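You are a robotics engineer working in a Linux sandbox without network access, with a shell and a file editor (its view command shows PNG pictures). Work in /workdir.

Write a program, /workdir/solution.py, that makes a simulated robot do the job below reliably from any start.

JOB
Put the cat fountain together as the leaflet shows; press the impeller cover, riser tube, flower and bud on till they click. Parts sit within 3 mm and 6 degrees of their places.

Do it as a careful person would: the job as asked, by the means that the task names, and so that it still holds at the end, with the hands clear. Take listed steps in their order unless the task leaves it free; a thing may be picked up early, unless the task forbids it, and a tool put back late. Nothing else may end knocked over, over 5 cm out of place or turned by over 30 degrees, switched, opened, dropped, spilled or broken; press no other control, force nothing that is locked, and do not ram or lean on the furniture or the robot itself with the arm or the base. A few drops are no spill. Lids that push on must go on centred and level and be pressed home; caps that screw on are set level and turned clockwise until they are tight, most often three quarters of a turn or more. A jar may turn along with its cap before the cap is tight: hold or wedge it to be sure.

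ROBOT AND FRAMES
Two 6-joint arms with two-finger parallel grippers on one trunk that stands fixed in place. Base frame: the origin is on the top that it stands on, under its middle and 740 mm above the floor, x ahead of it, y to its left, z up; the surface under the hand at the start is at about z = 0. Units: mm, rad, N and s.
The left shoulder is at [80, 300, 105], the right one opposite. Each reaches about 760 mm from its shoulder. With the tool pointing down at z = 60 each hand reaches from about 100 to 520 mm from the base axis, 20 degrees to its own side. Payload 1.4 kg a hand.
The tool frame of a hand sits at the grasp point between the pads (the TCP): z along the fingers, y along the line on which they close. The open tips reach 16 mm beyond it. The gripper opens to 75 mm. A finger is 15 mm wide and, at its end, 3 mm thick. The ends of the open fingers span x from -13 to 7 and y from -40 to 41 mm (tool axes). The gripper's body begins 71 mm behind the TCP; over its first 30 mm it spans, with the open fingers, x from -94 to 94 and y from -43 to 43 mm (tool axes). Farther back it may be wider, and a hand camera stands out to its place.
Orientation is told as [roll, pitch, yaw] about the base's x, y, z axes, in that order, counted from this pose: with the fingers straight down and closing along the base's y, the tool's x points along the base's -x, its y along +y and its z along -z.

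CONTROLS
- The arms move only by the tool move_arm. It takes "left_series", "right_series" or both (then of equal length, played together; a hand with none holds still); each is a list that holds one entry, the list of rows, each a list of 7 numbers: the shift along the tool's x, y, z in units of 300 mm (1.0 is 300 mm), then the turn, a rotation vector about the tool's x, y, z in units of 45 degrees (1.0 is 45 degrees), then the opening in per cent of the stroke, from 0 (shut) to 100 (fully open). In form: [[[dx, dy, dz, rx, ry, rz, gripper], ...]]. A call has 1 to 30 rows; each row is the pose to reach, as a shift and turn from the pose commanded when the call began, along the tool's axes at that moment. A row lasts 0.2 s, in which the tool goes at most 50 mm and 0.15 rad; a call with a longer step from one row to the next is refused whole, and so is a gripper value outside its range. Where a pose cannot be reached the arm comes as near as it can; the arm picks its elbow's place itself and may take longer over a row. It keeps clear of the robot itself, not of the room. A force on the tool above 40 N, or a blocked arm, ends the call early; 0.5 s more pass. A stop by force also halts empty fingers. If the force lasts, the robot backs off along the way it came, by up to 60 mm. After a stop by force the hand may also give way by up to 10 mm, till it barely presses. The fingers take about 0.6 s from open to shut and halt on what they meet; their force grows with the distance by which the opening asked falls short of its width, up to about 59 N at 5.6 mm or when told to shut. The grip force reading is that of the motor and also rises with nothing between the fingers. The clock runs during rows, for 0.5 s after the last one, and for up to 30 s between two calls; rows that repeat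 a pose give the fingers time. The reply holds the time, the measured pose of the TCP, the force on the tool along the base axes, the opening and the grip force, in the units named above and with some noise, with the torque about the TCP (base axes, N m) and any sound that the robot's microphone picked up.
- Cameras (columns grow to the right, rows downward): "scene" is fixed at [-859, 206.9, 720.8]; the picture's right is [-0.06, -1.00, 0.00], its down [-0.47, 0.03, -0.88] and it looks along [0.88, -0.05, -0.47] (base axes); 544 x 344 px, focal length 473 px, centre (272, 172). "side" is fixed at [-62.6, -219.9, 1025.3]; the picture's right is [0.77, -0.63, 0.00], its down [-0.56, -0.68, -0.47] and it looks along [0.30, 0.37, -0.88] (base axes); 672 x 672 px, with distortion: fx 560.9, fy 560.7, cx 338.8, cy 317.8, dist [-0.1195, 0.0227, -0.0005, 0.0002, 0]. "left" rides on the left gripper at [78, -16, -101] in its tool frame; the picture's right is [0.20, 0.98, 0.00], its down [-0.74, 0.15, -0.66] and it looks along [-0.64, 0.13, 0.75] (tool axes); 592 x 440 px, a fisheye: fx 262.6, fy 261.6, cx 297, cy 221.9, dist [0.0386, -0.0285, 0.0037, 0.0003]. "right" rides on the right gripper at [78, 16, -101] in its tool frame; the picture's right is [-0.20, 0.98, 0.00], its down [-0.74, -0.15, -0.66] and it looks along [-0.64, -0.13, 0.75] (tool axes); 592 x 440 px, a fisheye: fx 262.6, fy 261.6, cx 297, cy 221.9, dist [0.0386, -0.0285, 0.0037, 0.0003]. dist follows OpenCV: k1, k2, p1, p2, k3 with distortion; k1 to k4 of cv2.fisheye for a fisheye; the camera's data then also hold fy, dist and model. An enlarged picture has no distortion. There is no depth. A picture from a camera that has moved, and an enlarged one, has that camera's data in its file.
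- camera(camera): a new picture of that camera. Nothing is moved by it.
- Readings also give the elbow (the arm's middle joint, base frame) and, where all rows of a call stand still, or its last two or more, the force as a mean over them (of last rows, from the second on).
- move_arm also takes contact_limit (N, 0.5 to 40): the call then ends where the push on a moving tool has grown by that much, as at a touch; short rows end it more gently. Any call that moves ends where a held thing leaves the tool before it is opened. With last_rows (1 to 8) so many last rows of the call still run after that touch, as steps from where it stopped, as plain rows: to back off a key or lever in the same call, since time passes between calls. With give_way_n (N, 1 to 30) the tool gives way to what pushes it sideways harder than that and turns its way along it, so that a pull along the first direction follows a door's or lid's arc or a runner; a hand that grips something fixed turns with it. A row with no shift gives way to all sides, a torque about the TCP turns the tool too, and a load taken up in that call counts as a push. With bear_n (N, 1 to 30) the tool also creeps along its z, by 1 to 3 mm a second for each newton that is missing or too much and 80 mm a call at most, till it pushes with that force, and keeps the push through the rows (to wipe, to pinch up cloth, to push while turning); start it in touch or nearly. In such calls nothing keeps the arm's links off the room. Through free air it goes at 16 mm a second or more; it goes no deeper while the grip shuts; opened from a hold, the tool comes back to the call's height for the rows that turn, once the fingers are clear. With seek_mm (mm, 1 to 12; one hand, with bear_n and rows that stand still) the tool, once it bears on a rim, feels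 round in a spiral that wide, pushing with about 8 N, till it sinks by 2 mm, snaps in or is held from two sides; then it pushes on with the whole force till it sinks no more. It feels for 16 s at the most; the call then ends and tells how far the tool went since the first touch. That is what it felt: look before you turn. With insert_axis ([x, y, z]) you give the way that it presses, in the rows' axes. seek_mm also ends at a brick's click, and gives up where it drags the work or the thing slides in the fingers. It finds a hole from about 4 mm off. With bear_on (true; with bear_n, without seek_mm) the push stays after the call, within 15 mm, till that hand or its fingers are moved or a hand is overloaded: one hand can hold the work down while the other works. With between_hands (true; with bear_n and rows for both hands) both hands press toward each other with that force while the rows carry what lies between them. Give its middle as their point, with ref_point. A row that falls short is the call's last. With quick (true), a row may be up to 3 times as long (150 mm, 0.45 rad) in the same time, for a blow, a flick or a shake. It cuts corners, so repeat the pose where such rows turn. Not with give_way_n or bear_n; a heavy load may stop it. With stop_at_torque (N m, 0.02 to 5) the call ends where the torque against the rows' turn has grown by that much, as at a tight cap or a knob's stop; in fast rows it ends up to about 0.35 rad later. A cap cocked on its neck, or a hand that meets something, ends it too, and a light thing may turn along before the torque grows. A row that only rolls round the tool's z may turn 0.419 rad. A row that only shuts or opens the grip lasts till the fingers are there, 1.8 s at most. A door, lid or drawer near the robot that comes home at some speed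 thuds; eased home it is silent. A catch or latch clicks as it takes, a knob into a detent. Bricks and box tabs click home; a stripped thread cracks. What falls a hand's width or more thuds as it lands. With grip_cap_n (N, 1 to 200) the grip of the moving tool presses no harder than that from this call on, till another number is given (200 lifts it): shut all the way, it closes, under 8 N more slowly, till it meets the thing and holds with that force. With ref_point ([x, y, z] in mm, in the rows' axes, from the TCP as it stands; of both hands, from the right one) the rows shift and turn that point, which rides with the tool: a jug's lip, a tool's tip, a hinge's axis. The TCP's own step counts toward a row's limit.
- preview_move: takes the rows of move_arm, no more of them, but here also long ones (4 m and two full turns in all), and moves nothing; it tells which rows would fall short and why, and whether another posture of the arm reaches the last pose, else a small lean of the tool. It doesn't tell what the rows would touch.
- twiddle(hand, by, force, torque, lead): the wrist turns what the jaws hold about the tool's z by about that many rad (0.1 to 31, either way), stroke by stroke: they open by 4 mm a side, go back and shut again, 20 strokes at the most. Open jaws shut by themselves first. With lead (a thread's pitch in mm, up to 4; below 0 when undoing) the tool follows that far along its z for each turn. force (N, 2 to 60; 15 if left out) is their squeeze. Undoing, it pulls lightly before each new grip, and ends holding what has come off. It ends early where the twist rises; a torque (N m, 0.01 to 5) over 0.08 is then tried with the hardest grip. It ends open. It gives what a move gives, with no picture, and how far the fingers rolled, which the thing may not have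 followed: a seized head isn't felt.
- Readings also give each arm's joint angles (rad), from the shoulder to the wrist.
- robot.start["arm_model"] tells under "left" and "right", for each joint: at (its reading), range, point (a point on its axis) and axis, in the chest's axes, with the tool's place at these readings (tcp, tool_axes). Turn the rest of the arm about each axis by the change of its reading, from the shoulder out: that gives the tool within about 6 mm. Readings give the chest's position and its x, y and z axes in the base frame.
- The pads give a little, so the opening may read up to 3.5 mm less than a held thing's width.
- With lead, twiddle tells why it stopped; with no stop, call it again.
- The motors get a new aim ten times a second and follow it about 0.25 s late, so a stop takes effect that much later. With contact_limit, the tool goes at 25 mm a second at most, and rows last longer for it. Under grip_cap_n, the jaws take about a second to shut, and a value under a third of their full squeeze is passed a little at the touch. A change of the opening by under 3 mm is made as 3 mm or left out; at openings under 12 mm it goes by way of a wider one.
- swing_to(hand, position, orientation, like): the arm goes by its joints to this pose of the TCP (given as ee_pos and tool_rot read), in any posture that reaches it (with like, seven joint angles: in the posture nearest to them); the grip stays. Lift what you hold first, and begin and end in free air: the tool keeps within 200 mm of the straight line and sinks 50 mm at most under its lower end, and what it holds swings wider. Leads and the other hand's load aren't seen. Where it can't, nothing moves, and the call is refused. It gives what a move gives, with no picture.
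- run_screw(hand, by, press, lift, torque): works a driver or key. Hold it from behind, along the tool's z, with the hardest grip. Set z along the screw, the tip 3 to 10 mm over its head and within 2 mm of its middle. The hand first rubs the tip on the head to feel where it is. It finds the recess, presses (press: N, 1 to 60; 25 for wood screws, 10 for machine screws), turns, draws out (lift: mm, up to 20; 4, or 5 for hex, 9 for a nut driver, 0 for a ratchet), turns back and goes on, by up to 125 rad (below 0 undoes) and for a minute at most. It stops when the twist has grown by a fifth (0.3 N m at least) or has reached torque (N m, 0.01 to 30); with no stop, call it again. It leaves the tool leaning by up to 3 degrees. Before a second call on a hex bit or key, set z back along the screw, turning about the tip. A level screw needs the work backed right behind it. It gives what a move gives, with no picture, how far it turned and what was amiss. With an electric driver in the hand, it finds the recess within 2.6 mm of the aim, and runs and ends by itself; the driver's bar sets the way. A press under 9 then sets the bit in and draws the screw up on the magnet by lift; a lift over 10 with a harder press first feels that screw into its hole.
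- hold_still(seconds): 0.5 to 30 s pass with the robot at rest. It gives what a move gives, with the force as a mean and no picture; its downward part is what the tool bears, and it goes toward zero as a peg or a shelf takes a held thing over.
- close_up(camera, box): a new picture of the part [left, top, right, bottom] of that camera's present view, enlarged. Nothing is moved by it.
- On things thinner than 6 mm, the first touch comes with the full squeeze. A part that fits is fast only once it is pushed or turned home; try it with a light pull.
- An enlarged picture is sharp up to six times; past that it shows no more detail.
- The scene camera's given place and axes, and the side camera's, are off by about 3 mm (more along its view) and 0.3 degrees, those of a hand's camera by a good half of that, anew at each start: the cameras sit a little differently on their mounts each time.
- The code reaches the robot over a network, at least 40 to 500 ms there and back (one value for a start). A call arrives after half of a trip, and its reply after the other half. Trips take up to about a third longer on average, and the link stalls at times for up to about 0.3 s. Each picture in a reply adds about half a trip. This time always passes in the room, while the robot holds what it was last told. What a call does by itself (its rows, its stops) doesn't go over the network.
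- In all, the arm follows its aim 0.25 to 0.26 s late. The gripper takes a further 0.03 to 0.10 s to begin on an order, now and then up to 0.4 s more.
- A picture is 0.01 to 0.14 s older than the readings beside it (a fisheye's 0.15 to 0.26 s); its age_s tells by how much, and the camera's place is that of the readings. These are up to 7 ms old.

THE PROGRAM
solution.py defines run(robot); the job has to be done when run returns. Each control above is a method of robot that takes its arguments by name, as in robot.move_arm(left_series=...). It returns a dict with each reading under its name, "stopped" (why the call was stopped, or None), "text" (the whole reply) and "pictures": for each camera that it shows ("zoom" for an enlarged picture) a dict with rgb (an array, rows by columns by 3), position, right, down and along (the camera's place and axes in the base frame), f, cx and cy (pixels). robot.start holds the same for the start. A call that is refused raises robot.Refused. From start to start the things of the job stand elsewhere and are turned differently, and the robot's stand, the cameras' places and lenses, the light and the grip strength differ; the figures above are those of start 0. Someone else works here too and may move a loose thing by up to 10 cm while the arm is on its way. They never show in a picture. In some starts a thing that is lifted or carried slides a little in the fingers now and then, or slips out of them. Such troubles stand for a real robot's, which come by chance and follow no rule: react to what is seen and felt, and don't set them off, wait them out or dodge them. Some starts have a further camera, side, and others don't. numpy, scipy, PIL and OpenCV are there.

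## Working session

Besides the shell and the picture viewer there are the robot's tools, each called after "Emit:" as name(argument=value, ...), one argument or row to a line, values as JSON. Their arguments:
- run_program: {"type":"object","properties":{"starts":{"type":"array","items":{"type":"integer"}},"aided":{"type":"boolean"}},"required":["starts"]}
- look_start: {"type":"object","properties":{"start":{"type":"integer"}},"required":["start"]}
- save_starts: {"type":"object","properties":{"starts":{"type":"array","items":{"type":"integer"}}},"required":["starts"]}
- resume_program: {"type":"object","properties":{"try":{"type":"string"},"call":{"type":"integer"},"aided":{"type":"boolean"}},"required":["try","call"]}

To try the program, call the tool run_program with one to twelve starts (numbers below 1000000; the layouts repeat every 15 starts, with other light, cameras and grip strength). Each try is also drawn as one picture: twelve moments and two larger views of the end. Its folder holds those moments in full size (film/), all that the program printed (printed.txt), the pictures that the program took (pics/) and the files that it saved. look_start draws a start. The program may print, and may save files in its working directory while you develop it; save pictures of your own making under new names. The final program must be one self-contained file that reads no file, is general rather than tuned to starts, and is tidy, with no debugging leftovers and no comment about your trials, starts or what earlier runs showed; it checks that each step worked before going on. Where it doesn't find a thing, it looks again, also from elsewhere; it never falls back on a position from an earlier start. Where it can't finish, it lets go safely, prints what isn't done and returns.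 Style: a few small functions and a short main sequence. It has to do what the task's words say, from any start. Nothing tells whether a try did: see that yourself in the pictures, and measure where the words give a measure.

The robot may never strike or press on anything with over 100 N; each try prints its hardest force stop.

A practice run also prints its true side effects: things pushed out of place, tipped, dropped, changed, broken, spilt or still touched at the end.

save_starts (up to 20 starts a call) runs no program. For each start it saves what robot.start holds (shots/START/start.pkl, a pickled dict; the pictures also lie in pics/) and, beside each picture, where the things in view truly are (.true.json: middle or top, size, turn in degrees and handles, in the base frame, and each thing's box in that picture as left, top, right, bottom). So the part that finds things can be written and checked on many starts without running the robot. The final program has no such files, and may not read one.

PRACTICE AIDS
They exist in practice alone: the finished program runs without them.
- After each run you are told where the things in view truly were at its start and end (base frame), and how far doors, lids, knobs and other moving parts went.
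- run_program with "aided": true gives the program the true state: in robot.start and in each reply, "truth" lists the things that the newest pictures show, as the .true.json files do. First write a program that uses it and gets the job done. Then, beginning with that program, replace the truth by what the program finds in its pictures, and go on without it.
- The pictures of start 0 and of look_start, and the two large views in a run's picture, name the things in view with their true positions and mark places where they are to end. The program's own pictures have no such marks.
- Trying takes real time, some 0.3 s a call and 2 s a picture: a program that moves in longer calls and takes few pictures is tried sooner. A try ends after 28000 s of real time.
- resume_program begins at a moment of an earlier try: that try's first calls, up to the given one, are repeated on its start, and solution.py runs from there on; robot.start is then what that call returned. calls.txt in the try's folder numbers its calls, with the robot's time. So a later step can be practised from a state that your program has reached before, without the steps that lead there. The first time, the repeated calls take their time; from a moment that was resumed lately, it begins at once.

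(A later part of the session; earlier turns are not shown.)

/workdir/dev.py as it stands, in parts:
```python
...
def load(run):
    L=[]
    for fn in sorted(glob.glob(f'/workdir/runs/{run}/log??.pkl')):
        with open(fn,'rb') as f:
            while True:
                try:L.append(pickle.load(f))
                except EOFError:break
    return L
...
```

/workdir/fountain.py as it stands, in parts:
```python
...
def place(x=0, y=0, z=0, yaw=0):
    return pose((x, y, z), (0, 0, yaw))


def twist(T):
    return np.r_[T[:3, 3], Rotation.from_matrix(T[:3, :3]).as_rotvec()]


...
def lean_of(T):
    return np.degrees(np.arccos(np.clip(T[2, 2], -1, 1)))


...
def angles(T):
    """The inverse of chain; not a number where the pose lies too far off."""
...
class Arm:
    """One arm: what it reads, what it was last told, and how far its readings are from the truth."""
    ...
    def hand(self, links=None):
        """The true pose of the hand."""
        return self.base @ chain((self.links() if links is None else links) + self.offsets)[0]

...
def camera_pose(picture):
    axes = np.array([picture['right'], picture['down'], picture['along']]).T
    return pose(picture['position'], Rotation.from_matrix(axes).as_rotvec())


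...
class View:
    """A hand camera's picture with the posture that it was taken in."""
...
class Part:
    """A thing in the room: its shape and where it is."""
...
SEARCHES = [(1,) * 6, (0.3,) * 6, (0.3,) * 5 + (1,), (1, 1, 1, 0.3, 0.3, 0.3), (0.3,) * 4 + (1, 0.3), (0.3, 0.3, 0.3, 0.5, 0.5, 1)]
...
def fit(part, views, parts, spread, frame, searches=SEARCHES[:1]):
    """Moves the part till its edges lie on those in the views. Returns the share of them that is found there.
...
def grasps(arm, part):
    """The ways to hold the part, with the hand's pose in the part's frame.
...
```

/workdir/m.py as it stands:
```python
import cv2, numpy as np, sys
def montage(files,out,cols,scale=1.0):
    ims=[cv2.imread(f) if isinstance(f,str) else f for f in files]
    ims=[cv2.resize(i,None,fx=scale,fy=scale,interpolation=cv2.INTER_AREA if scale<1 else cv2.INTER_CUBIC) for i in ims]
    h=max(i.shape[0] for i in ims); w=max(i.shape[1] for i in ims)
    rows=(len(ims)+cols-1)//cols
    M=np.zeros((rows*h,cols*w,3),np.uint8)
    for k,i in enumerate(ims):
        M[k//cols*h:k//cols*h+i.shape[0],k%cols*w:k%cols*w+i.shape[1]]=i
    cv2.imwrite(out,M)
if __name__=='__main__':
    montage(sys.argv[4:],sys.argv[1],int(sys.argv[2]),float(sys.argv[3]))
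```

Emit:
run_program(
  starts=[120,121,122,123,124,125,126,127,143,130,131,134],
)

```text
start 120: the program ran to its end; ended at 1151 s after 835 calls; force stops 0; side effects: none; picture: runs/044_start120/film.png
truly, at the start (base frame, mm): fountain basin middle [325.0, 162.0, 48.0], turned 81.0 degrees; fountain pump middle [599.0, 182.0, 22.0], turned -67.0 degrees; pump impeller middle [403.0, 12.0, 14.0], turned 173.0 degrees; sponge sleeve middle [678.0, 407.0, 12.0], turned -2.0 degrees; filter deck middle [503.0, 331.0, 11.0], turned -130.0 degrees; carbon filter middle [205.0, -207.0, 8.0], turned 1.0 degrees; carbon filter middle [-3.0, -149.0, 8.0], turned 156.0 degrees; drinking dish middle [141.0, -64.0, 13.0], turned -135.0 degrees; impeller cover middle [496.0, 84.0, 11.0], turned -98.0 degrees; riser tube middle [273.0, -149.0, 53.0], turned -123.0 degrees; flower spout middle [763.0, 460.0, 15.0], turned -174.0 degrees; flower bud middle [217.0, -287.0, 9.0], turned -126.0 degrees; drying stand middle [290.0, -122.0, 12.0], turned -123.0 degrees; leaflet middle [652.0, -2.0, 133.0], turned -143.0 degrees
truly, at the end (base frame, mm): fountain basin middle [325.0, 162.0, 48.0], turned 81.0 degrees; fountain pump middle [321.0, 142.0, 30.0], turned 81.0 degrees; pump impeller middle [318.0, 127.0, 41.0], turned -83.0 degrees; sponge sleeve middle [318.0, 127.0, 50.0], turned 67.0 degrees; filter deck middle [324.0, 162.0, 77.0], turned -99.0 degrees; carbon filter middle [331.0, 214.0, 78.0], turned 141.0 degrees; drinking dish middle [324.0, 162.0, 103.0], turned -100.0 degrees; impeller cover middle [318.0, 127.0, 49.0], turned 142.0 degrees; riser tube middle [324.0, 163.0, 85.0], turned -88.0 degrees; flower spout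 middle [324.0, 163.0, 135.0], turned 146.0 degrees; flower bud middle [324.0, 163.0, 151.0], turned 12.0 degrees; drying stand middle [291.0, -123.0, 12.0], turned -123.0 degrees

start 121: the program ran to its end; ended at 1673 s after 1099 calls; force stops 0; side effects: none; picture: runs/044_start121/film.png
truly, at the start (base frame, mm): fountain basin middle [314.0, 285.0, 48.0], turned 146.0 degrees; fountain pump middle [552.0, 226.0, 22.0], turned 173.0 degrees; pump impeller middle [87.0, -39.0, 14.0], turned -170.0 degrees; sponge sleeve middle [565.0, 337.0, 12.0], turned -45.0 degrees; filter deck middle [582.0, 535.0, 11.0], turned -145.0 degrees; carbon filter middle [323.0, -210.0, 8.0], turned 81.0 degrees; carbon filter middle [169.0, -203.0, 8.0], turned 122.0 degrees; drinking dish middle [194.0, 95.0, 13.0], turned -146.0 degrees; impeller cover middle [672.0, 436.0, 11.0], turned 4.0 degrees; riser tube middle [347.0, 36.0, 53.0], turned -137.0 degrees; flower spout middle [667.0, 331.0, 15.0], turned 114.0 degrees; flower bud middle [46.0, -127.0, 9.0], turned -147.0 degrees; drying stand middle [370.0, 58.0, 12.0], turned -137.0 degrees; leaflet middle [616.0, 40.0, 133.0], turned -132.0 degrees
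truly, at the end (base frame, mm): fountain basin middle [314.0, 284.0, 48.0], turned 146.0 degrees; fountain pump middle [331.0, 273.0, 30.0], turned 146.0 degrees; pump impeller middle [343.0, 265.0, 41.0], turned -132.0 degrees; sponge sleeve middle [343.0, 265.0, 50.0], turned -58.0 degrees; filter deck middle [314.0, 284.0, 77.0], turned 146.0 degrees; carbon filter middle [358.0, 254.0, 78.0], turned 78.0 degrees; carbon filter middle [268.0, 314.0, 78.0], turned -121.0 degrees; drinking dish middle [313.0, 285.0, 103.0], turned -34.0 degrees; impeller cover middle [344.0, 265.0, 49.0], turned 26.0 degrees; riser tube middle [314.0, 285.0, 85.0], turned -35.0 degrees; flower spout middle [314.0, 285.0, 135.0], turned 77.0 degrees; flower bud middle [314.0, 285.0, 151.0], turned 86.0 degrees; drying stand middle [371.0, 57.0, 12.0], turned -136.0 degrees
Setback: the pump does not go into its place

start 122: the program ran to its end; ended at 1673 s after 656 calls; force stops 0; side effects: none; picture: runs/044_start122/film.png
truly, at the start (base frame, mm): fountain basin middle [306.0, 280.0, 48.0], turned 172.0 degrees; fountain pump middle [395.0, 437.0, 22.0], turned -47.0 degrees; pump impeller middle [578.0, -160.0, 14.0], turned 124.0 degrees; sponge sleeve middle [200.0, 621.0, 12.0], turned -177.0 degrees; filter deck middle [246.0, 467.0, 11.0], turned -180.0 degrees; carbon filter middle [295.0, -135.0, 8.0], turned 170.0 degrees; carbon filter middle [330.0, -239.0, 8.0], turned 143.0 degrees; drinking dish middle [208.0, 28.0, 13.0], turned -68.0 degrees; impeller cover middle [316.0, 573.0, 11.0], turned -91.0 degrees; riser tube middle [494.0, 13.0, 53.0], turned -58.0 degrees; flower spout middle [412.0, 748.0, 15.0], turned 9.0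 degrees; flower bud middle [500.0, -91.0, 9.0], turned 78.0 degrees; leaflet middle [601.0, 358.0, 133.0], turned -87.0 degrees; drying stand middle [477.0, 40.0, 12.0], turned -58.0 degrees
truly, at the end (base frame, mm): fountain basin middle [306.0, 280.0, 48.0], turned 172.0 degrees; fountain pump middle [325.0, 276.0, 38.0], turned 171.0 degrees; pump impeller middle [340.0, 271.0, 47.0], turned -86.0 degrees; sponge sleeve middle [333.0, 110.0, 12.0], turned 69.0 degrees; filter deck middle [246.0, 467.0, 11.0], turned -180.0 degrees; carbon filter middle [295.0, -135.0, 8.0], turned 170.0 degrees; carbon filter middle [330.0, -239.0, 8.0], turned 143.0 degrees; drinking dish middle [208.0, 28.0, 13.0], turned -68.0 degrees; impeller cover middle [341.0, 269.0, 54.0], turned -146.0 degrees; riser tube middle [494.0, 13.0, 53.0], turned -58.0 degrees; flower spout middle [412.0, 748.0, 15.0], turned 9.0 degrees; flower bud middle [500.0, -91.0, 9.0], turned 78.0 degrees; leaflet middle [601.0, 358.0, 133.0], turned -87.0 degrees
Setback: the sleeve did not sit in its place
Setback: the sleeve did not sit in its place
Setback: the cover is not where it was
Setback: the cover is not where it was
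Setback: the cover is not where it was
Setback: the cover is not where it was
Setback: the cover is not where it was
Setback: the cover is not where it was
Setback: the cover is not where it was
Not in place: sleeve, tube, deck, filter, filter, dish, flower, bud

start 123: the program ran to its end; ended at 895 s after 651 calls; force stops 0; side effects: none; picture: runs/044_start123/film.png
truly, at the start (base frame, mm): fountain basin middle [231.0, 143.0, 48.0], turned -1.0 degrees; fountain pump middle [429.0, 106.0, 22.0], turned 95.0 degrees; pump impeller middle [422.0, 211.0, 14.0], turned 131.0 degrees; sponge sleeve middle [343.0, 558.0, 12.0], turned -5.0 degrees; filter deck middle [300.0, 386.0, 11.0], turned -86.0 degrees; carbon filter middle [527.0, -46.0, 8.0], turned -74.0 degrees; carbon filter middle [509.0, -184.0, 8.0], turned -79.0 degrees; drinking dish middle [256.0, -113.0, 13.0], turned -100.0 degrees; impeller cover middle [176.0, 279.0, 11.0], turned 29.0 degrees; riser tube middle [411.0, -107.0, 53.0], turned -96.0 degrees; flower spout middle [173.0, 593.0, 15.0], turned 30.0 degrees; flower bud middle [498.0, -328.0, 9.0], turned -49.0 degrees; leaflet middle [609.0, 269.0, 133.0], turned -92.0 degrees; drying stand middle [414.0, -75.0, 12.0], turned -96.0 degrees
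truly, at the end (base frame, mm): fountain basin middle [231.0, 144.0, 48.0], turned 0.0 degrees; fountain pump middle [210.0, 143.0, 30.0], turned -1.0 degrees; pump impeller middle [195.0, 144.0, 41.0], turned -168.0 degrees; sponge sleeve middle [195.0, 144.0, 50.0], turned -82.0 degrees; filter deck middle [232.0, 143.0, 77.0], turned -180.0 degrees; carbon filter middle [285.0, 144.0, 78.0], turned -89.0 degrees; drinking dish middle [232.0, 143.0, 103.0], turned -1.0 degrees; impeller cover middle [195.0, 144.0, 49.0], turned -16.0 degrees; riser tube middle [231.0, 143.0, 85.0], turned -98.0 degrees; flower spout middle [231.0, 143.0, 135.0], turned -85.0 degrees; flower bud middle [231.0, 143.0, 151.0], turned 23.0 degrees; leaflet middle [609.0, 269.0, 133.0], turned -92.0 degrees; drying stand middle [415.0, -75.0, 12.0], turned -95.0 degrees

start 124: the program ran to its end; ended at 1248 s after 813 calls; force stops 0; side effects: none; picture: runs/044_start124/film.png
truly, at the start (base frame, mm): fountain basin middle [315.0, 275.0, 48.0], turned -29.0 degrees; fountain pump middle [485.0, 234.0, 22.0], turned -90.0 degrees; pump impeller middle [217.0, -167.0, 14.0], turned 62.0 degrees; sponge sleeve middle [505.0, 670.0, 12.0], turned 23.0 degrees; filter deck middle [203.0, 564.0, 11.0], turned 6.0 degrees; carbon filter middle [509.0, -58.0, 8.0], turned -160.0 degrees; carbon filter middle [484.0, -167.0, 8.0], turned -48.0 degrees; drinking dish middle [292.0, -6.0, 13.0], turned -88.0 degrees; impeller cover middle [406.0, 541.0, 11.0], turned -145.0 degrees; riser tube middle [462.0, 70.0, 53.0], turned -95.0 degrees; flower spout middle [407.0, 646.0, 15.0], turned -112.0 degrees; flower bud middle [268.0, -247.0, 9.0], turned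 -172.0 degrees; drying stand middle [465.0, 102.0, 12.0], turned -95.0 degrees; leaflet middle [687.0, 346.0, 133.0], turned -96.0 degrees
truly, at the end (base frame, mm): fountain basin middle [315.0, 275.0, 48.0], turned -29.0 degrees; fountain pump middle [296.0, 285.0, 30.0], turned -29.0 degrees; pump impeller middle [283.0, 292.0, 41.0], turned -15.0 degrees; sponge sleeve middle [283.0, 292.0, 50.0], turned -48.0 degrees; filter deck middle [314.0, 276.0, 77.0], turned -29.0 degrees; carbon filter middle [360.0, 250.0, 78.0], turned -83.0 degrees; carbon filter middle [265.0, 302.0, 78.0], turned -3.0 degrees; drinking dish middle [314.0, 276.0, 103.0], turned -28.0 degrees; impeller cover middle [282.0, 292.0, 49.0], turned 87.0 degrees; riser tube middle [314.0, 275.0, 85.0], turned -78.0 degrees; flower spout middle [314.0, 275.0, 135.0], turned -173.0 degrees; flower bud middle [314.0, 275.0, 151.0], turned -82.0 degrees

start 125: the program ran to its end; ended at 971 s after 781 calls; force stops 0; side effects: none; picture: runs/044_start125/film.png
truly, at the start (base frame, mm): fountain basin middle [214.0, 209.0, 48.0], turned -98.0 degrees; fountain pump middle [460.0, 369.0, 22.0], turned 25.0 degrees; pump impeller middle [382.0, 245.0, 14.0], turned 31.0 degrees; sponge sleeve middle [403.0, 685.0, 12.0], turned 78.0 degrees; filter deck middle [308.0, 443.0, 11.0], turned -97.0 degrees; carbon filter middle [408.0, -161.0, 8.0], turned -43.0 degrees; carbon filter middle [360.0, -275.0, 8.0], turned -1.0 degrees; drinking dish middle [164.0, -12.0, 13.0], turned -10.0 degrees; impeller cover middle [413.0, 297.0, 11.0], turned -152.0 degrees; riser tube middle [416.0, 3.0, 53.0], turned -75.0 degrees; flower spout middle [298.0,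 592.0, 15.0], turned -20.0 degrees; flower bud middle [334.0, -159.0, 9.0], turned 126.0 degrees; leaflet middle [628.0, 274.0, 133.0], turned -93.0 degrees; drying stand middle [408.0, 34.0, 12.0], turned -75.0 degrees
truly, at the end (base frame, mm): fountain basin middle [214.0, 209.0, 48.0], turned -98.0 degrees; fountain pump middle [216.0, 230.0, 30.0], turned -98.0 degrees; sponge sleeve middle [217.0, 244.0, 50.0], turned 178.0 degrees; filter deck middle [213.0, 209.0, 77.0], turned -98.0 degrees; carbon filter middle [219.0, 263.0, 78.0], turned 84.0 degrees; carbon filter middle [205.0, 154.0, 78.0], turned 66.0 degrees; drinking dish middle [213.0, 209.0, 103.0], turned 82.0 degrees; impeller cover middle [218.0, 245.0, 49.0], turned 83.0 degrees; riser tube middle [213.0, 209.0, 85.0], turned -51.0 degrees; flower spout middle [213.0, 209.0, 135.0], turned -119.0 degrees; flower bud middle [213.0, 209.0, 151.0], turned 166.0 degrees; leaflet middle [628.0, 274.0, 133.0], turned -93.0 degrees

start 126: the program ran to its end; ended at 1149 s after 672 calls; force stops 0; side effects: none; picture: runs/044_start126/film.png
truly, at the start (base frame, mm): fountain basin middle [298.0, 79.0, 48.0], turned -118.0 degrees; fountain pump middle [479.0, 201.0, 22.0], turned 126.0 degrees; pump impeller middle [476.0, 35.0, 14.0], turned -68.0 degrees; sponge sleeve middle [436.0, 378.0, 12.0], turned 93.0 degrees; filter deck middle [280.0, 313.0, 11.0], turned 9.0 degrees; carbon filter middle [278.0, -413.0, 8.0], turned 22.0 degrees; carbon filter middle [517.0, -301.0, 8.0], turned -13.0 degrees; drinking dish middle [319.0, -167.0, 13.0], turned -86.0 degrees; impeller cover middle [464.0, 297.0, 11.0], turned -162.0 degrees; riser tube middle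 [483.0, -175.0, 53.0], turned -90.0 degrees; flower spout middle [333.0, 524.0, 15.0], turned -92.0 degrees; flower bud middle [246.0, -307.0, 9.0], turned 97.0 degrees; drying stand middle [483.0, -143.0, 12.0], turned -90.0 degrees; leaflet middle [675.0, 41.0, 133.0], turned -100.0 degrees
truly, at the end (base frame, mm): fountain basin middle [298.0, 79.0, 48.0], turned -118.0 degrees; fountain pump middle [308.0, 99.0, 30.0], turned -118.0 degrees; pump impeller middle [316.0, 112.0, 41.0], turned 94.0 degrees; sponge sleeve middle [315.0, 111.0, 50.0], turned -38.0 degrees; filter deck middle [298.0, 80.0, 77.0], turned -118.0 degrees; carbon filter middle [323.0, 128.0, 78.0], turned 113.0 degrees; carbon filter middle [274.0, 32.0, 78.0], turned 93.0 degrees; drinking dish middle [299.0, 80.0, 103.0], turned -118.0 degrees; impeller cover middle [315.0, 112.0, 49.0], turned 142.0 degrees; riser tube middle [298.0, 80.0, 85.0], turned -51.0 degrees; flower spout middle [298.0, 80.0, 135.0], turned -170.0 degrees; flower bud middle [298.0, 80.0, 151.0], turned -155.0 degrees; drying stand middle [484.0, -143.0, 12.0], turned -89.0 degrees

start 127: the program ran to its end; ended at 1638 s after 757 calls; force stops 0; side effects: none; picture: runs/044_start127/film.png
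truly, at the start (base frame, mm): fountain basin middle [328.0, -218.0, 48.0], turned 26.0 degrees; fountain pump middle [510.0, -12.0, 22.0], turned -155.0 degrees; pump impeller middle [500.0, -221.0, 14.0], turned 151.0 degrees; sponge sleeve middle [319.0, 238.0, 12.0], turned 58.0 degrees; filter deck middle [189.0, 30.0, 11.0], turned 153.0 degrees; carbon filter middle [585.0, -669.0, 8.0], turned -15.0 degrees; carbon filter middle [525.0, -334.0, 8.0], turned 152.0 degrees; drinking dish middle [212.0, -467.0, 13.0], turned 77.0 degrees; impeller cover middle [372.0, 43.0, 11.0], turned -140.0 degrees; riser tube middle [456.0, -486.0, 53.0], turned -52.0 degrees; flower spout middle [588.0, 147.0, 15.0], turned 129.0 degrees; flower bud middle [422.0, -641.0, 9.0], turned -5.0 degrees; drying stand middle [437.0, -460.0, 12.0], turned -52.0 degrees
truly, at the end (base frame, mm): fountain basin middle [328.0, -218.0, 48.0], turned 26.0 degrees; sponge sleeve middle [295.0, -234.0, 50.0], turned 82.0 degrees; filter deck middle [328.0, -219.0, 77.0], turned 26.0 degrees; carbon filter middle [585.0, -669.0, 8.0], turned -15.0 degrees; carbon filter middle [278.0, -242.0, 78.0], turned -107.0 degrees; drinking dish middle [212.0, -467.0, 13.0], turned 77.0 degrees; impeller cover middle [295.0, -234.0, 49.0], turned -79.0 degrees; riser tube middle [327.0, -218.0, 85.0], turned 17.0 degrees; flower spout middle [588.0, 147.0, 15.0], turned 129.0 degrees; flower bud middle [422.0, -641.0, 9.0], turned -5.0 degrees; drying stand middle [437.0, -460.0, 12.0], turned -52.0 degrees
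Setback: the filter is not where it was
Setback: there is no way to stand the filter up
Setback: there is no way to stand the filter up
Setback: there is no way to stand the filter up
Setback: there is no way to stand the filter up
Setback: there is no way to stand the filter up
Setback: there is no way to stand the filter up
Setback: there is no way to stand the filter up
Setback: there is no way to stand the filter up
Not in place: filter, dish, flower, bud

start 143: the program ran to its end; ended at 1746 s after 1149 calls; force stops 0; side effects: none; picture: runs/044_start143/film.png
truly, at the start (base frame, mm): fountain basin middle [385.0, 182.0, 48.0], turned -139.0 degrees; fountain pump middle [612.0, 215.0, 22.0], turned -29.0 degrees; pump impeller middle [597.0, 145.0, 14.0], turned -48.0 degrees; sponge sleeve middle [757.0, 545.0, 12.0], turned -78.0 degrees; filter deck middle [475.0, 426.0, 11.0], turned -13.0 degrees; carbon filter middle [190.0, -246.0, 8.0], turned 149.0 degrees; carbon filter middle [19.0, -167.0, 8.0], turned -153.0 degrees; drinking dish middle [167.0, 64.0, 13.0], turned -140.0 degrees; impeller cover middle [488.0, 71.0, 11.0], turned 22.0 degrees; riser tube middle [280.0, -81.0, 53.0], turned -132.0 degrees; flower spout middle [617.0, 502.0, 15.0], turned 131.0 degrees; flower bud middle [538.0, 22.0, 9.0], turned 156.0 degrees; drying stand middle [302.0, -58.0, 12.0], turned -132.0 degrees; leaflet middle [745.0, 29.0, 133.0], turned -136.0 degrees
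truly, at the end (base frame, mm): fountain basin middle [385.0, 182.0, 48.0], turned -139.0 degrees; fountain pump middle [399.0, 195.0, 30.0], turned -139.0 degrees; pump impeller middle [410.0, 205.0, 41.0], turned 177.0 degrees; sponge sleeve middle [410.0, 205.0, 50.0], turned -70.0 degrees; filter deck middle [383.0, 181.0, 77.0], turned 41.0 degrees; carbon filter middle [341.0, 146.0, 78.0], turned 26.0 degrees; carbon filter middle [423.0, 216.0, 78.0], turned -83.0 degrees; drinking dish middle [384.0, 182.0, 103.0], turned -139.0 degrees; impeller cover middle [411.0, 205.0, 49.0], turned 49.0 degrees; riser tube middle [383.0, 182.0, 85.0], turned -90.0 degrees; flower spout middle [383.0, 182.0, 135.0], turned 3.0 degrees; flower bud middle [383.0, 182.0, 151.0], turned 136.0 degrees; drying stand middle [303.0, -59.0, 12.0], turned -131.0 degrees
Setback: the sleeve is not where it was

start 130: the program ran to its end; ended at 1775 s after 1249 calls; force stops 0; side effects: none; picture: runs/044_start130/film.png
truly, at the start (base frame, mm): fountain basin middle [394.0, 152.0, 48.0], turned 36.0 degrees; fountain pump middle [587.0, 516.0, 22.0], turned 19.0 degrees; pump impeller middle [476.0, -51.0, 14.0], turned -90.0 degrees; sponge sleeve middle [719.0, 282.0, 12.0], turned 148.0 degrees; filter deck middle [454.0, 403.0, 11.0], turned -64.0 degrees; carbon filter middle [137.0, -77.0, 8.0], turned 152.0 degrees; carbon filter middle [199.0, -146.0, 8.0], turned -84.0 degrees; drinking dish middle [216.0, 29.0, 13.0], turned -49.0 degrees; impeller cover middle [596.0, 272.0, 11.0], turned 107.0 degrees; riser tube middle [314.0, -87.0, 53.0], turned -136.0 degrees; flower spout middle [818.0, 459.0, 15.0], turned 116.0 degrees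; flower bud middle [48.0, -75.0, 9.0], turned -84.0 degrees; drying stand middle [337.0, -64.0, 12.0], turned -136.0 degrees; leaflet middle [747.0, 53.0, 133.0], turned -135.0 degrees
truly, at the end (base frame, mm): fountain basin middle [394.0, 152.0, 48.0], turned 36.0 degrees; fountain pump middle [393.0, 198.0, 35.0], turned 33.0 degrees; pump impeller middle [378.0, 193.0, 45.0], turned 162.0 degrees; sponge sleeve middle [438.0, 156.0, 24.0], turned -44.0 degrees; filter deck middle [265.0, 347.0, 11.0], turned -143.0 degrees; carbon filter middle [137.0, -77.0, 8.0], turned 152.0 degrees; carbon filter middle [199.0, -146.0, 8.0], turned -84.0 degrees; drinking dish middle [216.0, 29.0, 13.0], turned -49.0 degrees; impeller cover middle [377.0, 194.0, 53.0], turned 30.0 degrees; riser tube middle [402.0, 223.0, 88.0], turned -102.0 degrees; flower spout middle [677.0, 431.0, 15.0], turned 113.0 degrees; flower bud middle [48.0, -75.0, 9.0], turned -84.0 degrees; drying stand middle [339.0, -66.0, 12.0], turned -134.0 degrees
Setback: the left hand is held up by something
Setback: the tube is not where it was
Setback: the tube is not where it was
Setback: the tube is not where it was
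Setback: the tube is not where it was
Setback: the tube is not where it was
Setback: the tube is not where it was
Setback: the tube is not where it was
Setback: the tube is not where it was
Not in place: deck, filter, filter, dish, flower, bud

start 131: the program ran to its end; ended at 1157 s after 596 calls; force stops 0; side effects: none; picture: runs/044_start131/film.png
truly, at the start (base frame, mm): fountain basin middle [272.0, 82.0, 48.0], turned 179.0 degrees; fountain pump middle [428.0, 240.0, 22.0], turned -107.0 degrees; pump impeller middle [487.0, -265.0, 14.0], turned -75.0 degrees; sponge sleeve middle [192.0, 523.0, 12.0], turned 99.0 degrees; filter deck middle [244.0, 308.0, 11.0], turned 28.0 degrees; carbon filter middle [487.0, 57.0, 8.0], turned 153.0 degrees; carbon filter middle [523.0, -128.0, 8.0], turned -50.0 degrees; drinking dish middle [259.0, -157.0, 13.0], turned -108.0 degrees; impeller cover middle [460.0, 367.0, 11.0], turned 124.0 degrees; riser tube middle [423.0, -133.0, 53.0], turned -91.0 degrees; flower spout middle [459.0, 490.0, 15.0], turned -113.0 degrees; flower bud middle [472.0, -334.0, 9.0], turned -21.0 degrees; drying stand middle [424.0, -101.0, 12.0], turned -91.0 degrees; leaflet middle [631.0, 330.0, 133.0], turned -97.0 degrees
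truly, at the end (base frame, mm): fountain basin middle [272.0, 82.0, 48.0], turned 179.0 degrees; fountain pump middle [293.0, 82.0, 30.0], turned 179.0 degrees; pump impeller middle [307.0, 81.0, 41.0], turned -2.0 degrees; sponge sleeve middle [307.0, 82.0, 50.0], turned 39.0 degrees; filter deck middle [272.0, 81.0, 77.0], turned -1.0 degrees; carbon filter middle [326.0, 80.0, 78.0], turned -147.0 degrees; carbon filter middle [218.0, 81.0, 78.0], turned -67.0 degrees; drinking dish middle [273.0, 82.0, 103.0], turned -2.0 degrees; impeller cover middle [308.0, 82.0, 49.0], turned 118.0 degrees; riser tube middle [272.0, 82.0, 85.0], turned -48.0 degrees; flower spout middle [272.0, 82.0, 135.0], turned 173.0 degrees; flower bud middle [272.0, 82.0, 151.0], turned 38.0 degrees; drying stand middle [424.0, -101.0, 12.0], turned -91.0 degrees; leaflet middle [631.0, 330.0, 133.0], turned -97.0 degrees

start 134: the program ran to its end; ended at 1344 s after 1207 calls; force stops 0; side effects: none; picture: runs/044_start134/film.png
truly, at the start (base frame, mm): fountain basin middle [423.0, 232.0, 48.0], turned 47.0 degrees; fountain pump middle [608.0, 254.0, 22.0], turned 52.0 degrees; pump impeller middle [419.0, -102.0, 14.0], turned 82.0 degrees; sponge sleeve middle [727.0, 289.0, 12.0], turned -167.0 degrees; filter deck middle [477.0, 519.0, 11.0], turned -171.0 degrees; carbon filter middle [155.0, -137.0, 8.0], turned -175.0 degrees; carbon filter middle [397.0, -247.0, 8.0], turned -1.0 degrees; drinking dish middle [244.0, 56.0, 13.0], turned -120.0 degrees; impeller cover middle [497.0, 95.0, 11.0], turned 87.0 degrees; riser tube middle [337.0, -78.0, 53.0], turned -123.0 degrees; flower spout middle [749.0, 479.0, 15.0], turned 50.0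 degrees; flower bud middle [108.0, 122.0, 9.0], turned -136.0 degrees; drying stand middle [355.0, -51.0, 12.0], turned -123.0 degrees; leaflet middle [689.0, 3.0, 133.0], turned -132.0 degrees
truly, at the end (base frame, mm): fountain basin middle [423.0, 232.0, 48.0], turned 47.0 degrees; fountain pump middle [408.0, 216.0, 30.0], turned 47.0 degrees; pump impeller middle [397.0, 205.0, 41.0], turned 136.0 degrees; sponge sleeve middle [398.0, 205.0, 50.0], turned -165.0 degrees; filter deck middle [422.0, 232.0, 77.0], turned -133.0 degrees; carbon filter middle [384.0, 192.0, 78.0], turned -8.0 degrees; carbon filter middle [457.0, 271.0, 78.0], turned 167.0 degrees; drinking dish middle [422.0, 232.0, 103.0], turned -133.0 degrees; impeller cover middle [398.0, 205.0, 49.0], turned -103.0 degrees; riser tube middle [422.0, 232.0, 85.0], turned -78.0 degrees; flower spout middle [422.0, 232.0, 135.0], turned 38.0 degrees; flower bud middle [422.0, 232.0, 151.0], turned -105.0 degrees; drying stand middle [356.0, -53.0, 12.0], turned -122.0 degrees
Setback: the dish is not where it was
```

```bash
cd /workdir; ls runs/044_start130 runs/044_start130/film; ls runs/044_start130/pics | grep png | tr '\n' ' ' | sed 's/.png//g' | cut -c1-1800; sed -n 1,6p runs/044_start130/calls.txt; cat runs/044_start130/printed.txt | head -3
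```

```text
runs/044_start130:
calls.txt
film
film.png
pics
printed.txt
solution.py

runs/044_start130/film:
00_0s.png
01_42s.png
02_132s.png
03_195s.png
04_271s.png
05_423s.png
06_585s.png
07_899s.png
08_1061s.png
09_1241s.png
10_1527s.png
11_1775s.png
000_left 000_right 000_scene 000_side 010_left 012_left 015_left 017_left 020_left 022_left 025_left 028_left 030_left 033_left 037_right 039_right 042_right 044_right 047_right 049_right 052_right 055_right 057_right 060_right 064_left 066_zoom 072_zoom 085_zoom 1000_zoom 1007_left 1009_zoom 1010_zoom 1011_zoom 1016_right 1018_right 1020_right 1022_right 1024_right 1026_right 1028_right 1030_right 1032_right 1034_right 1039_left 1042_zoom 1090_left 1092_zoom 1094_zoom 1100_left 1102_zoom 1103_zoom 1104_zoom 1109_right 1111_right 1113_right 1116_right 1118_right 1120_right 1122_right 1124_right 1126_right 1128_right 1133_left 1135_zoom 1185_left 1188_zoom 1190_zoom 1196_left 1198_zoom 1199_zoom 119_left 1200_zoom 1205_right 1207_right 1209_right 1211_right 1213_right 1215_right 1217_right 1219_right 121_zoom 1221_right 1223_right 1228_left 1231_zoom 123_zoom 1279_left 1281_zoom 1283_zoom 1290_left 1292_zoom 1293_zoom 1294_zoom 1298_left 1300_zoom 132_left 134_zoom 156_left 158_zoom 160_zoom 170_left 173_zoom 174_zoom 177_zoom 178_zoom 210_zoom 226_zoom 229_left 232_zoom 234_zoom 244_left 246_zoom 247_zoom 248_zoom 251_zoom 252_zoom 267_zoom 272_left 274_zoom 276_zoom 288_left 290_zoom 291_zoom 292_zoom 295_zoom 296_zoom 306_zoom 307_zoom 324_zoom 362_left 364_zoom 366_zoom 374_left 376_zoom 398_left 400_zoom 403_zoom 409_left 411_zoom 412_zoom 413_zoom 416_zoom 417_zoom 434_zoom 438_left 440_zoom 442_zoom 448_left 450_zoom 451_zoom 452_zoom 455_zoom 456_zoom 468_zoom 471_left 473_zoom 475_zoom 483_left 485_zoom 486_zoom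 487_zoom 491_zoom 497_zoom 518_right 520_right 522_right 524_right 526_right 528_right 530_right 533_right 535_right 537_right 542_left 544_zoom 604_left 606_zoom 608_zoom 617_left 619_zoom 620_zoom 621_zoom 627_right 629_right 631_right 633_right 635_ri
1 1.1 s swing_to
2 3.9 s move_arm
3 5.0 s swing_to
4 7.8 s move_arm
5 8.8 s swing_to
6 9.8 s swing_to
Setback: the left hand is held up by something
Setback: the tube is not where it was
Setback: the tube is not where it was
```

```bash
cd /workdir && P=runs/044_start130/pics; python m.py v/a.png 3 0.6 $P/485_zoom.png $P/486_zoom.png $P/487_zoom.png $P/491_zoom.png $P/497_zoom.png $P/620_zoom.png; grep -n "close_up" runs/044_start130/calls.txt | awk -F: '$1>440 && $1<520' | tr '\n' ';'; sed -n 478,505p runs/044_start130/calls.txt | awk '{print $1,$2,substr($4,1,2)}' | tr '\n' ';'
```

```text
441:441 729.8 s close_up;442:442 730.9 s close_up;443:443 731.7 s close_up;447:447 740.7 s close_up;453:453 750.6 s close_up;498:498 833.0 s close_up;478 790.6 mo;479 790.9 ca;480 795.6 mo;481 795.9 ca;482 800.5 mo;483 800.8 ca;484 804.9 mo;485 805.2 ca;486 808.9 mo;487 809.2 ca;488 812.4 mo;489 812.6 ca;490 815.6 mo;491 815.9 ca;492 819.6 mo;493 825.4 pr;494 825.8 pr;495 828.4 mo;496 828.7 ca;497 832.8 mo;498 833.0 cl;499 836.0 mo;500 838.0 mo;501 839.8 mo;502 840.9 mo;503 842.3 mo;504 844.2 mo;505 844.9 pr;
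```

View /workdir/v/a.png

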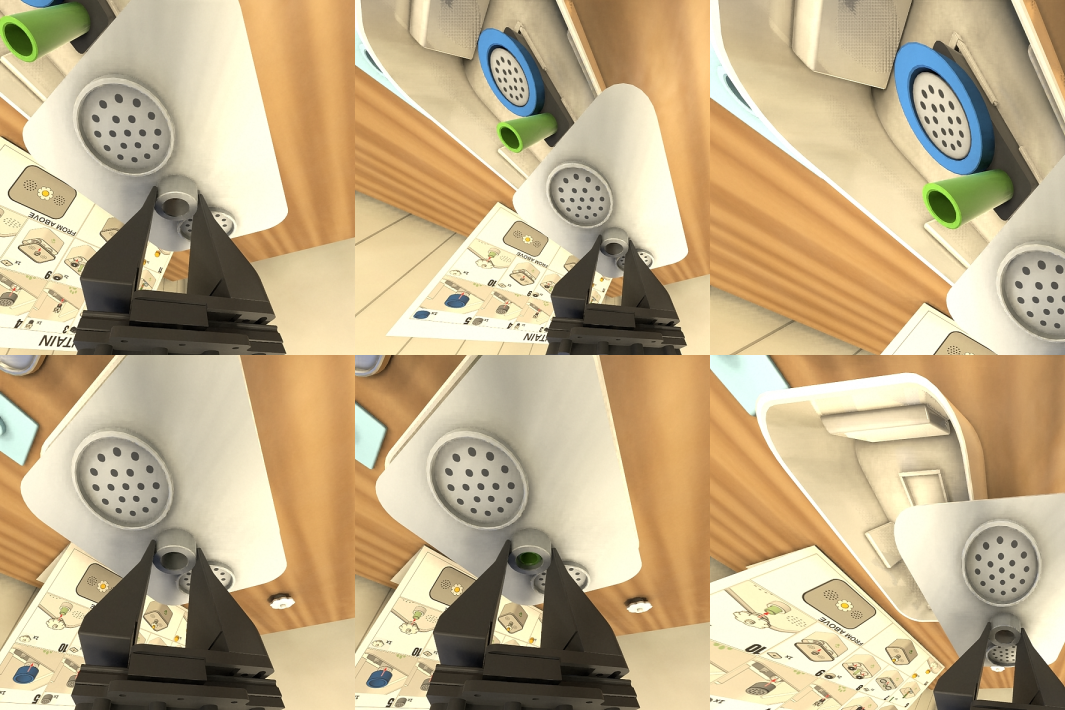

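```bash
cd /workdir && cat > pf.py <<'EOF'
import json,sys,pickle,numpy as np,cv2
from fountain import *
np.set_printoptions(precision=1,suppress=True)
class R:pass
r=R();r.start=pickle.load(open('shots/0/start.pkl','rb'))
def view(run,n,name='left',opening=30):
    a=Arm(r,name);p=json.load(open(f'runs/{run}/pics/{n}.json'));p['rgb']=cv2.imread(f'runs/{run}/pics/{n}.png')[...,::-1].copy()
    a.q=a.trailing=angles(inv(a.foot)@camera_pose(p)@inv(a.told_mount));a.opening=opening
    return a,View(a,p)
if __name__=='__main__':
    held=None
    for n in '485','491','497':
        a,v=view('044_start130',n+'_zoom');best=(0,0)
        for G in [inv(held)] if held is not None else [g.pose for g in grasps(a,Part('deck',place())) if round(lean_of(g.pose)) in(0,12,24)]:
            p=Part('deck',a.hand()@inv(G));q=fit(p,[v],[],(3,2,3,1,6,7),a.hand()@place(z=-8),SEARCHES[:1 if held is None else 6]);best=max(best,(q,p.pose),key=lambda t:t[0])
        h=inv(a.hand())@best[1];print(n,round(best[0],2),a.hand()[:3,3],a.q.round(2).tolist(),twist(best[1])[:3],lean_of(best[1]),lean_of(a.hand()),held is not None and twist(h@inv(held))*[1,1,1,57,57,57]);held=h
EOF
OMP_NUM_THREADS=1 python pf.py; ls runs/044_start122/pics | grep png | sed 's/.png//g' | awk '$1+0>150 && $1+0<330' | tr '\n' ' '; echo; ls runs/044_start127/pics | grep png | sed 's/.png//g' | awk '$1+0>400 && $1+0<520' | tr '\n' ' '
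```

```text
485 0.77 [463.2 243.6 186.7] [-0.14, 0.54, -0.7, -0.1, 0.01, 0.0] [465.8 245.1 161.8] 3.043351472051874 15.08067804734783 False
491 0.76 [390.2 148.7 160.5] [-0.43, 0.29, -0.23, -0.32, 0.06, 0.28] [392.8 149.9 135.7] 3.001059697409915 15.18001319004789 [ 0.   0.   0.1  0.   0.1 -0. ]
497 0.76 [387.9 148.7 144.1] [-0.43, 0.24, -0.1, -0.43, 0.06, 0.28] [391.2 149.5 119.3] 4.720194538658741 16.77025300466365 [ 0.  -0.  -0.1  0.  -0.1  0. ]
151_zoom 152_zoom 155_zoom 156_zoom 167_zoom 171_left 173_zoom 175_zoom 182_left 184_zoom 185_zoom 186_zoom 190_zoom 191_zoom 198_zoom 199_zoom 211_zoom 215_left 217_zoom 219_zoom 226_left 228_zoom 229_zoom 230_zoom 233_zoom 234_zoom 249_zoom 251_zoom 261_right 263_right 265_right 268_right 270_right 272_right 274_right 276_right 278_right 281_right 284_left 286_zoom 295_left 297_zoom 299_zoom 305_left 307_zoom 308_zoom 309_zoom 312_zoom 313_zoom 329_zoom 
412_right 414_zoom 416_zoom 424_right 426_zoom 427_zoom 428_zoom 431_zoom 432_zoom 442_zoom 447_right 449_zoom 455_left 457_left 459_left 461_left 463_left 466_left 468_left 470_left 472_left 474_left 477_right 479_right 481_right 483_right 485_right 488_right 490_right 492_right 494_right 496_right 501_left 504_left 506_left 508_left 510_left 512_left 514_left 516_left 518_left 
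```

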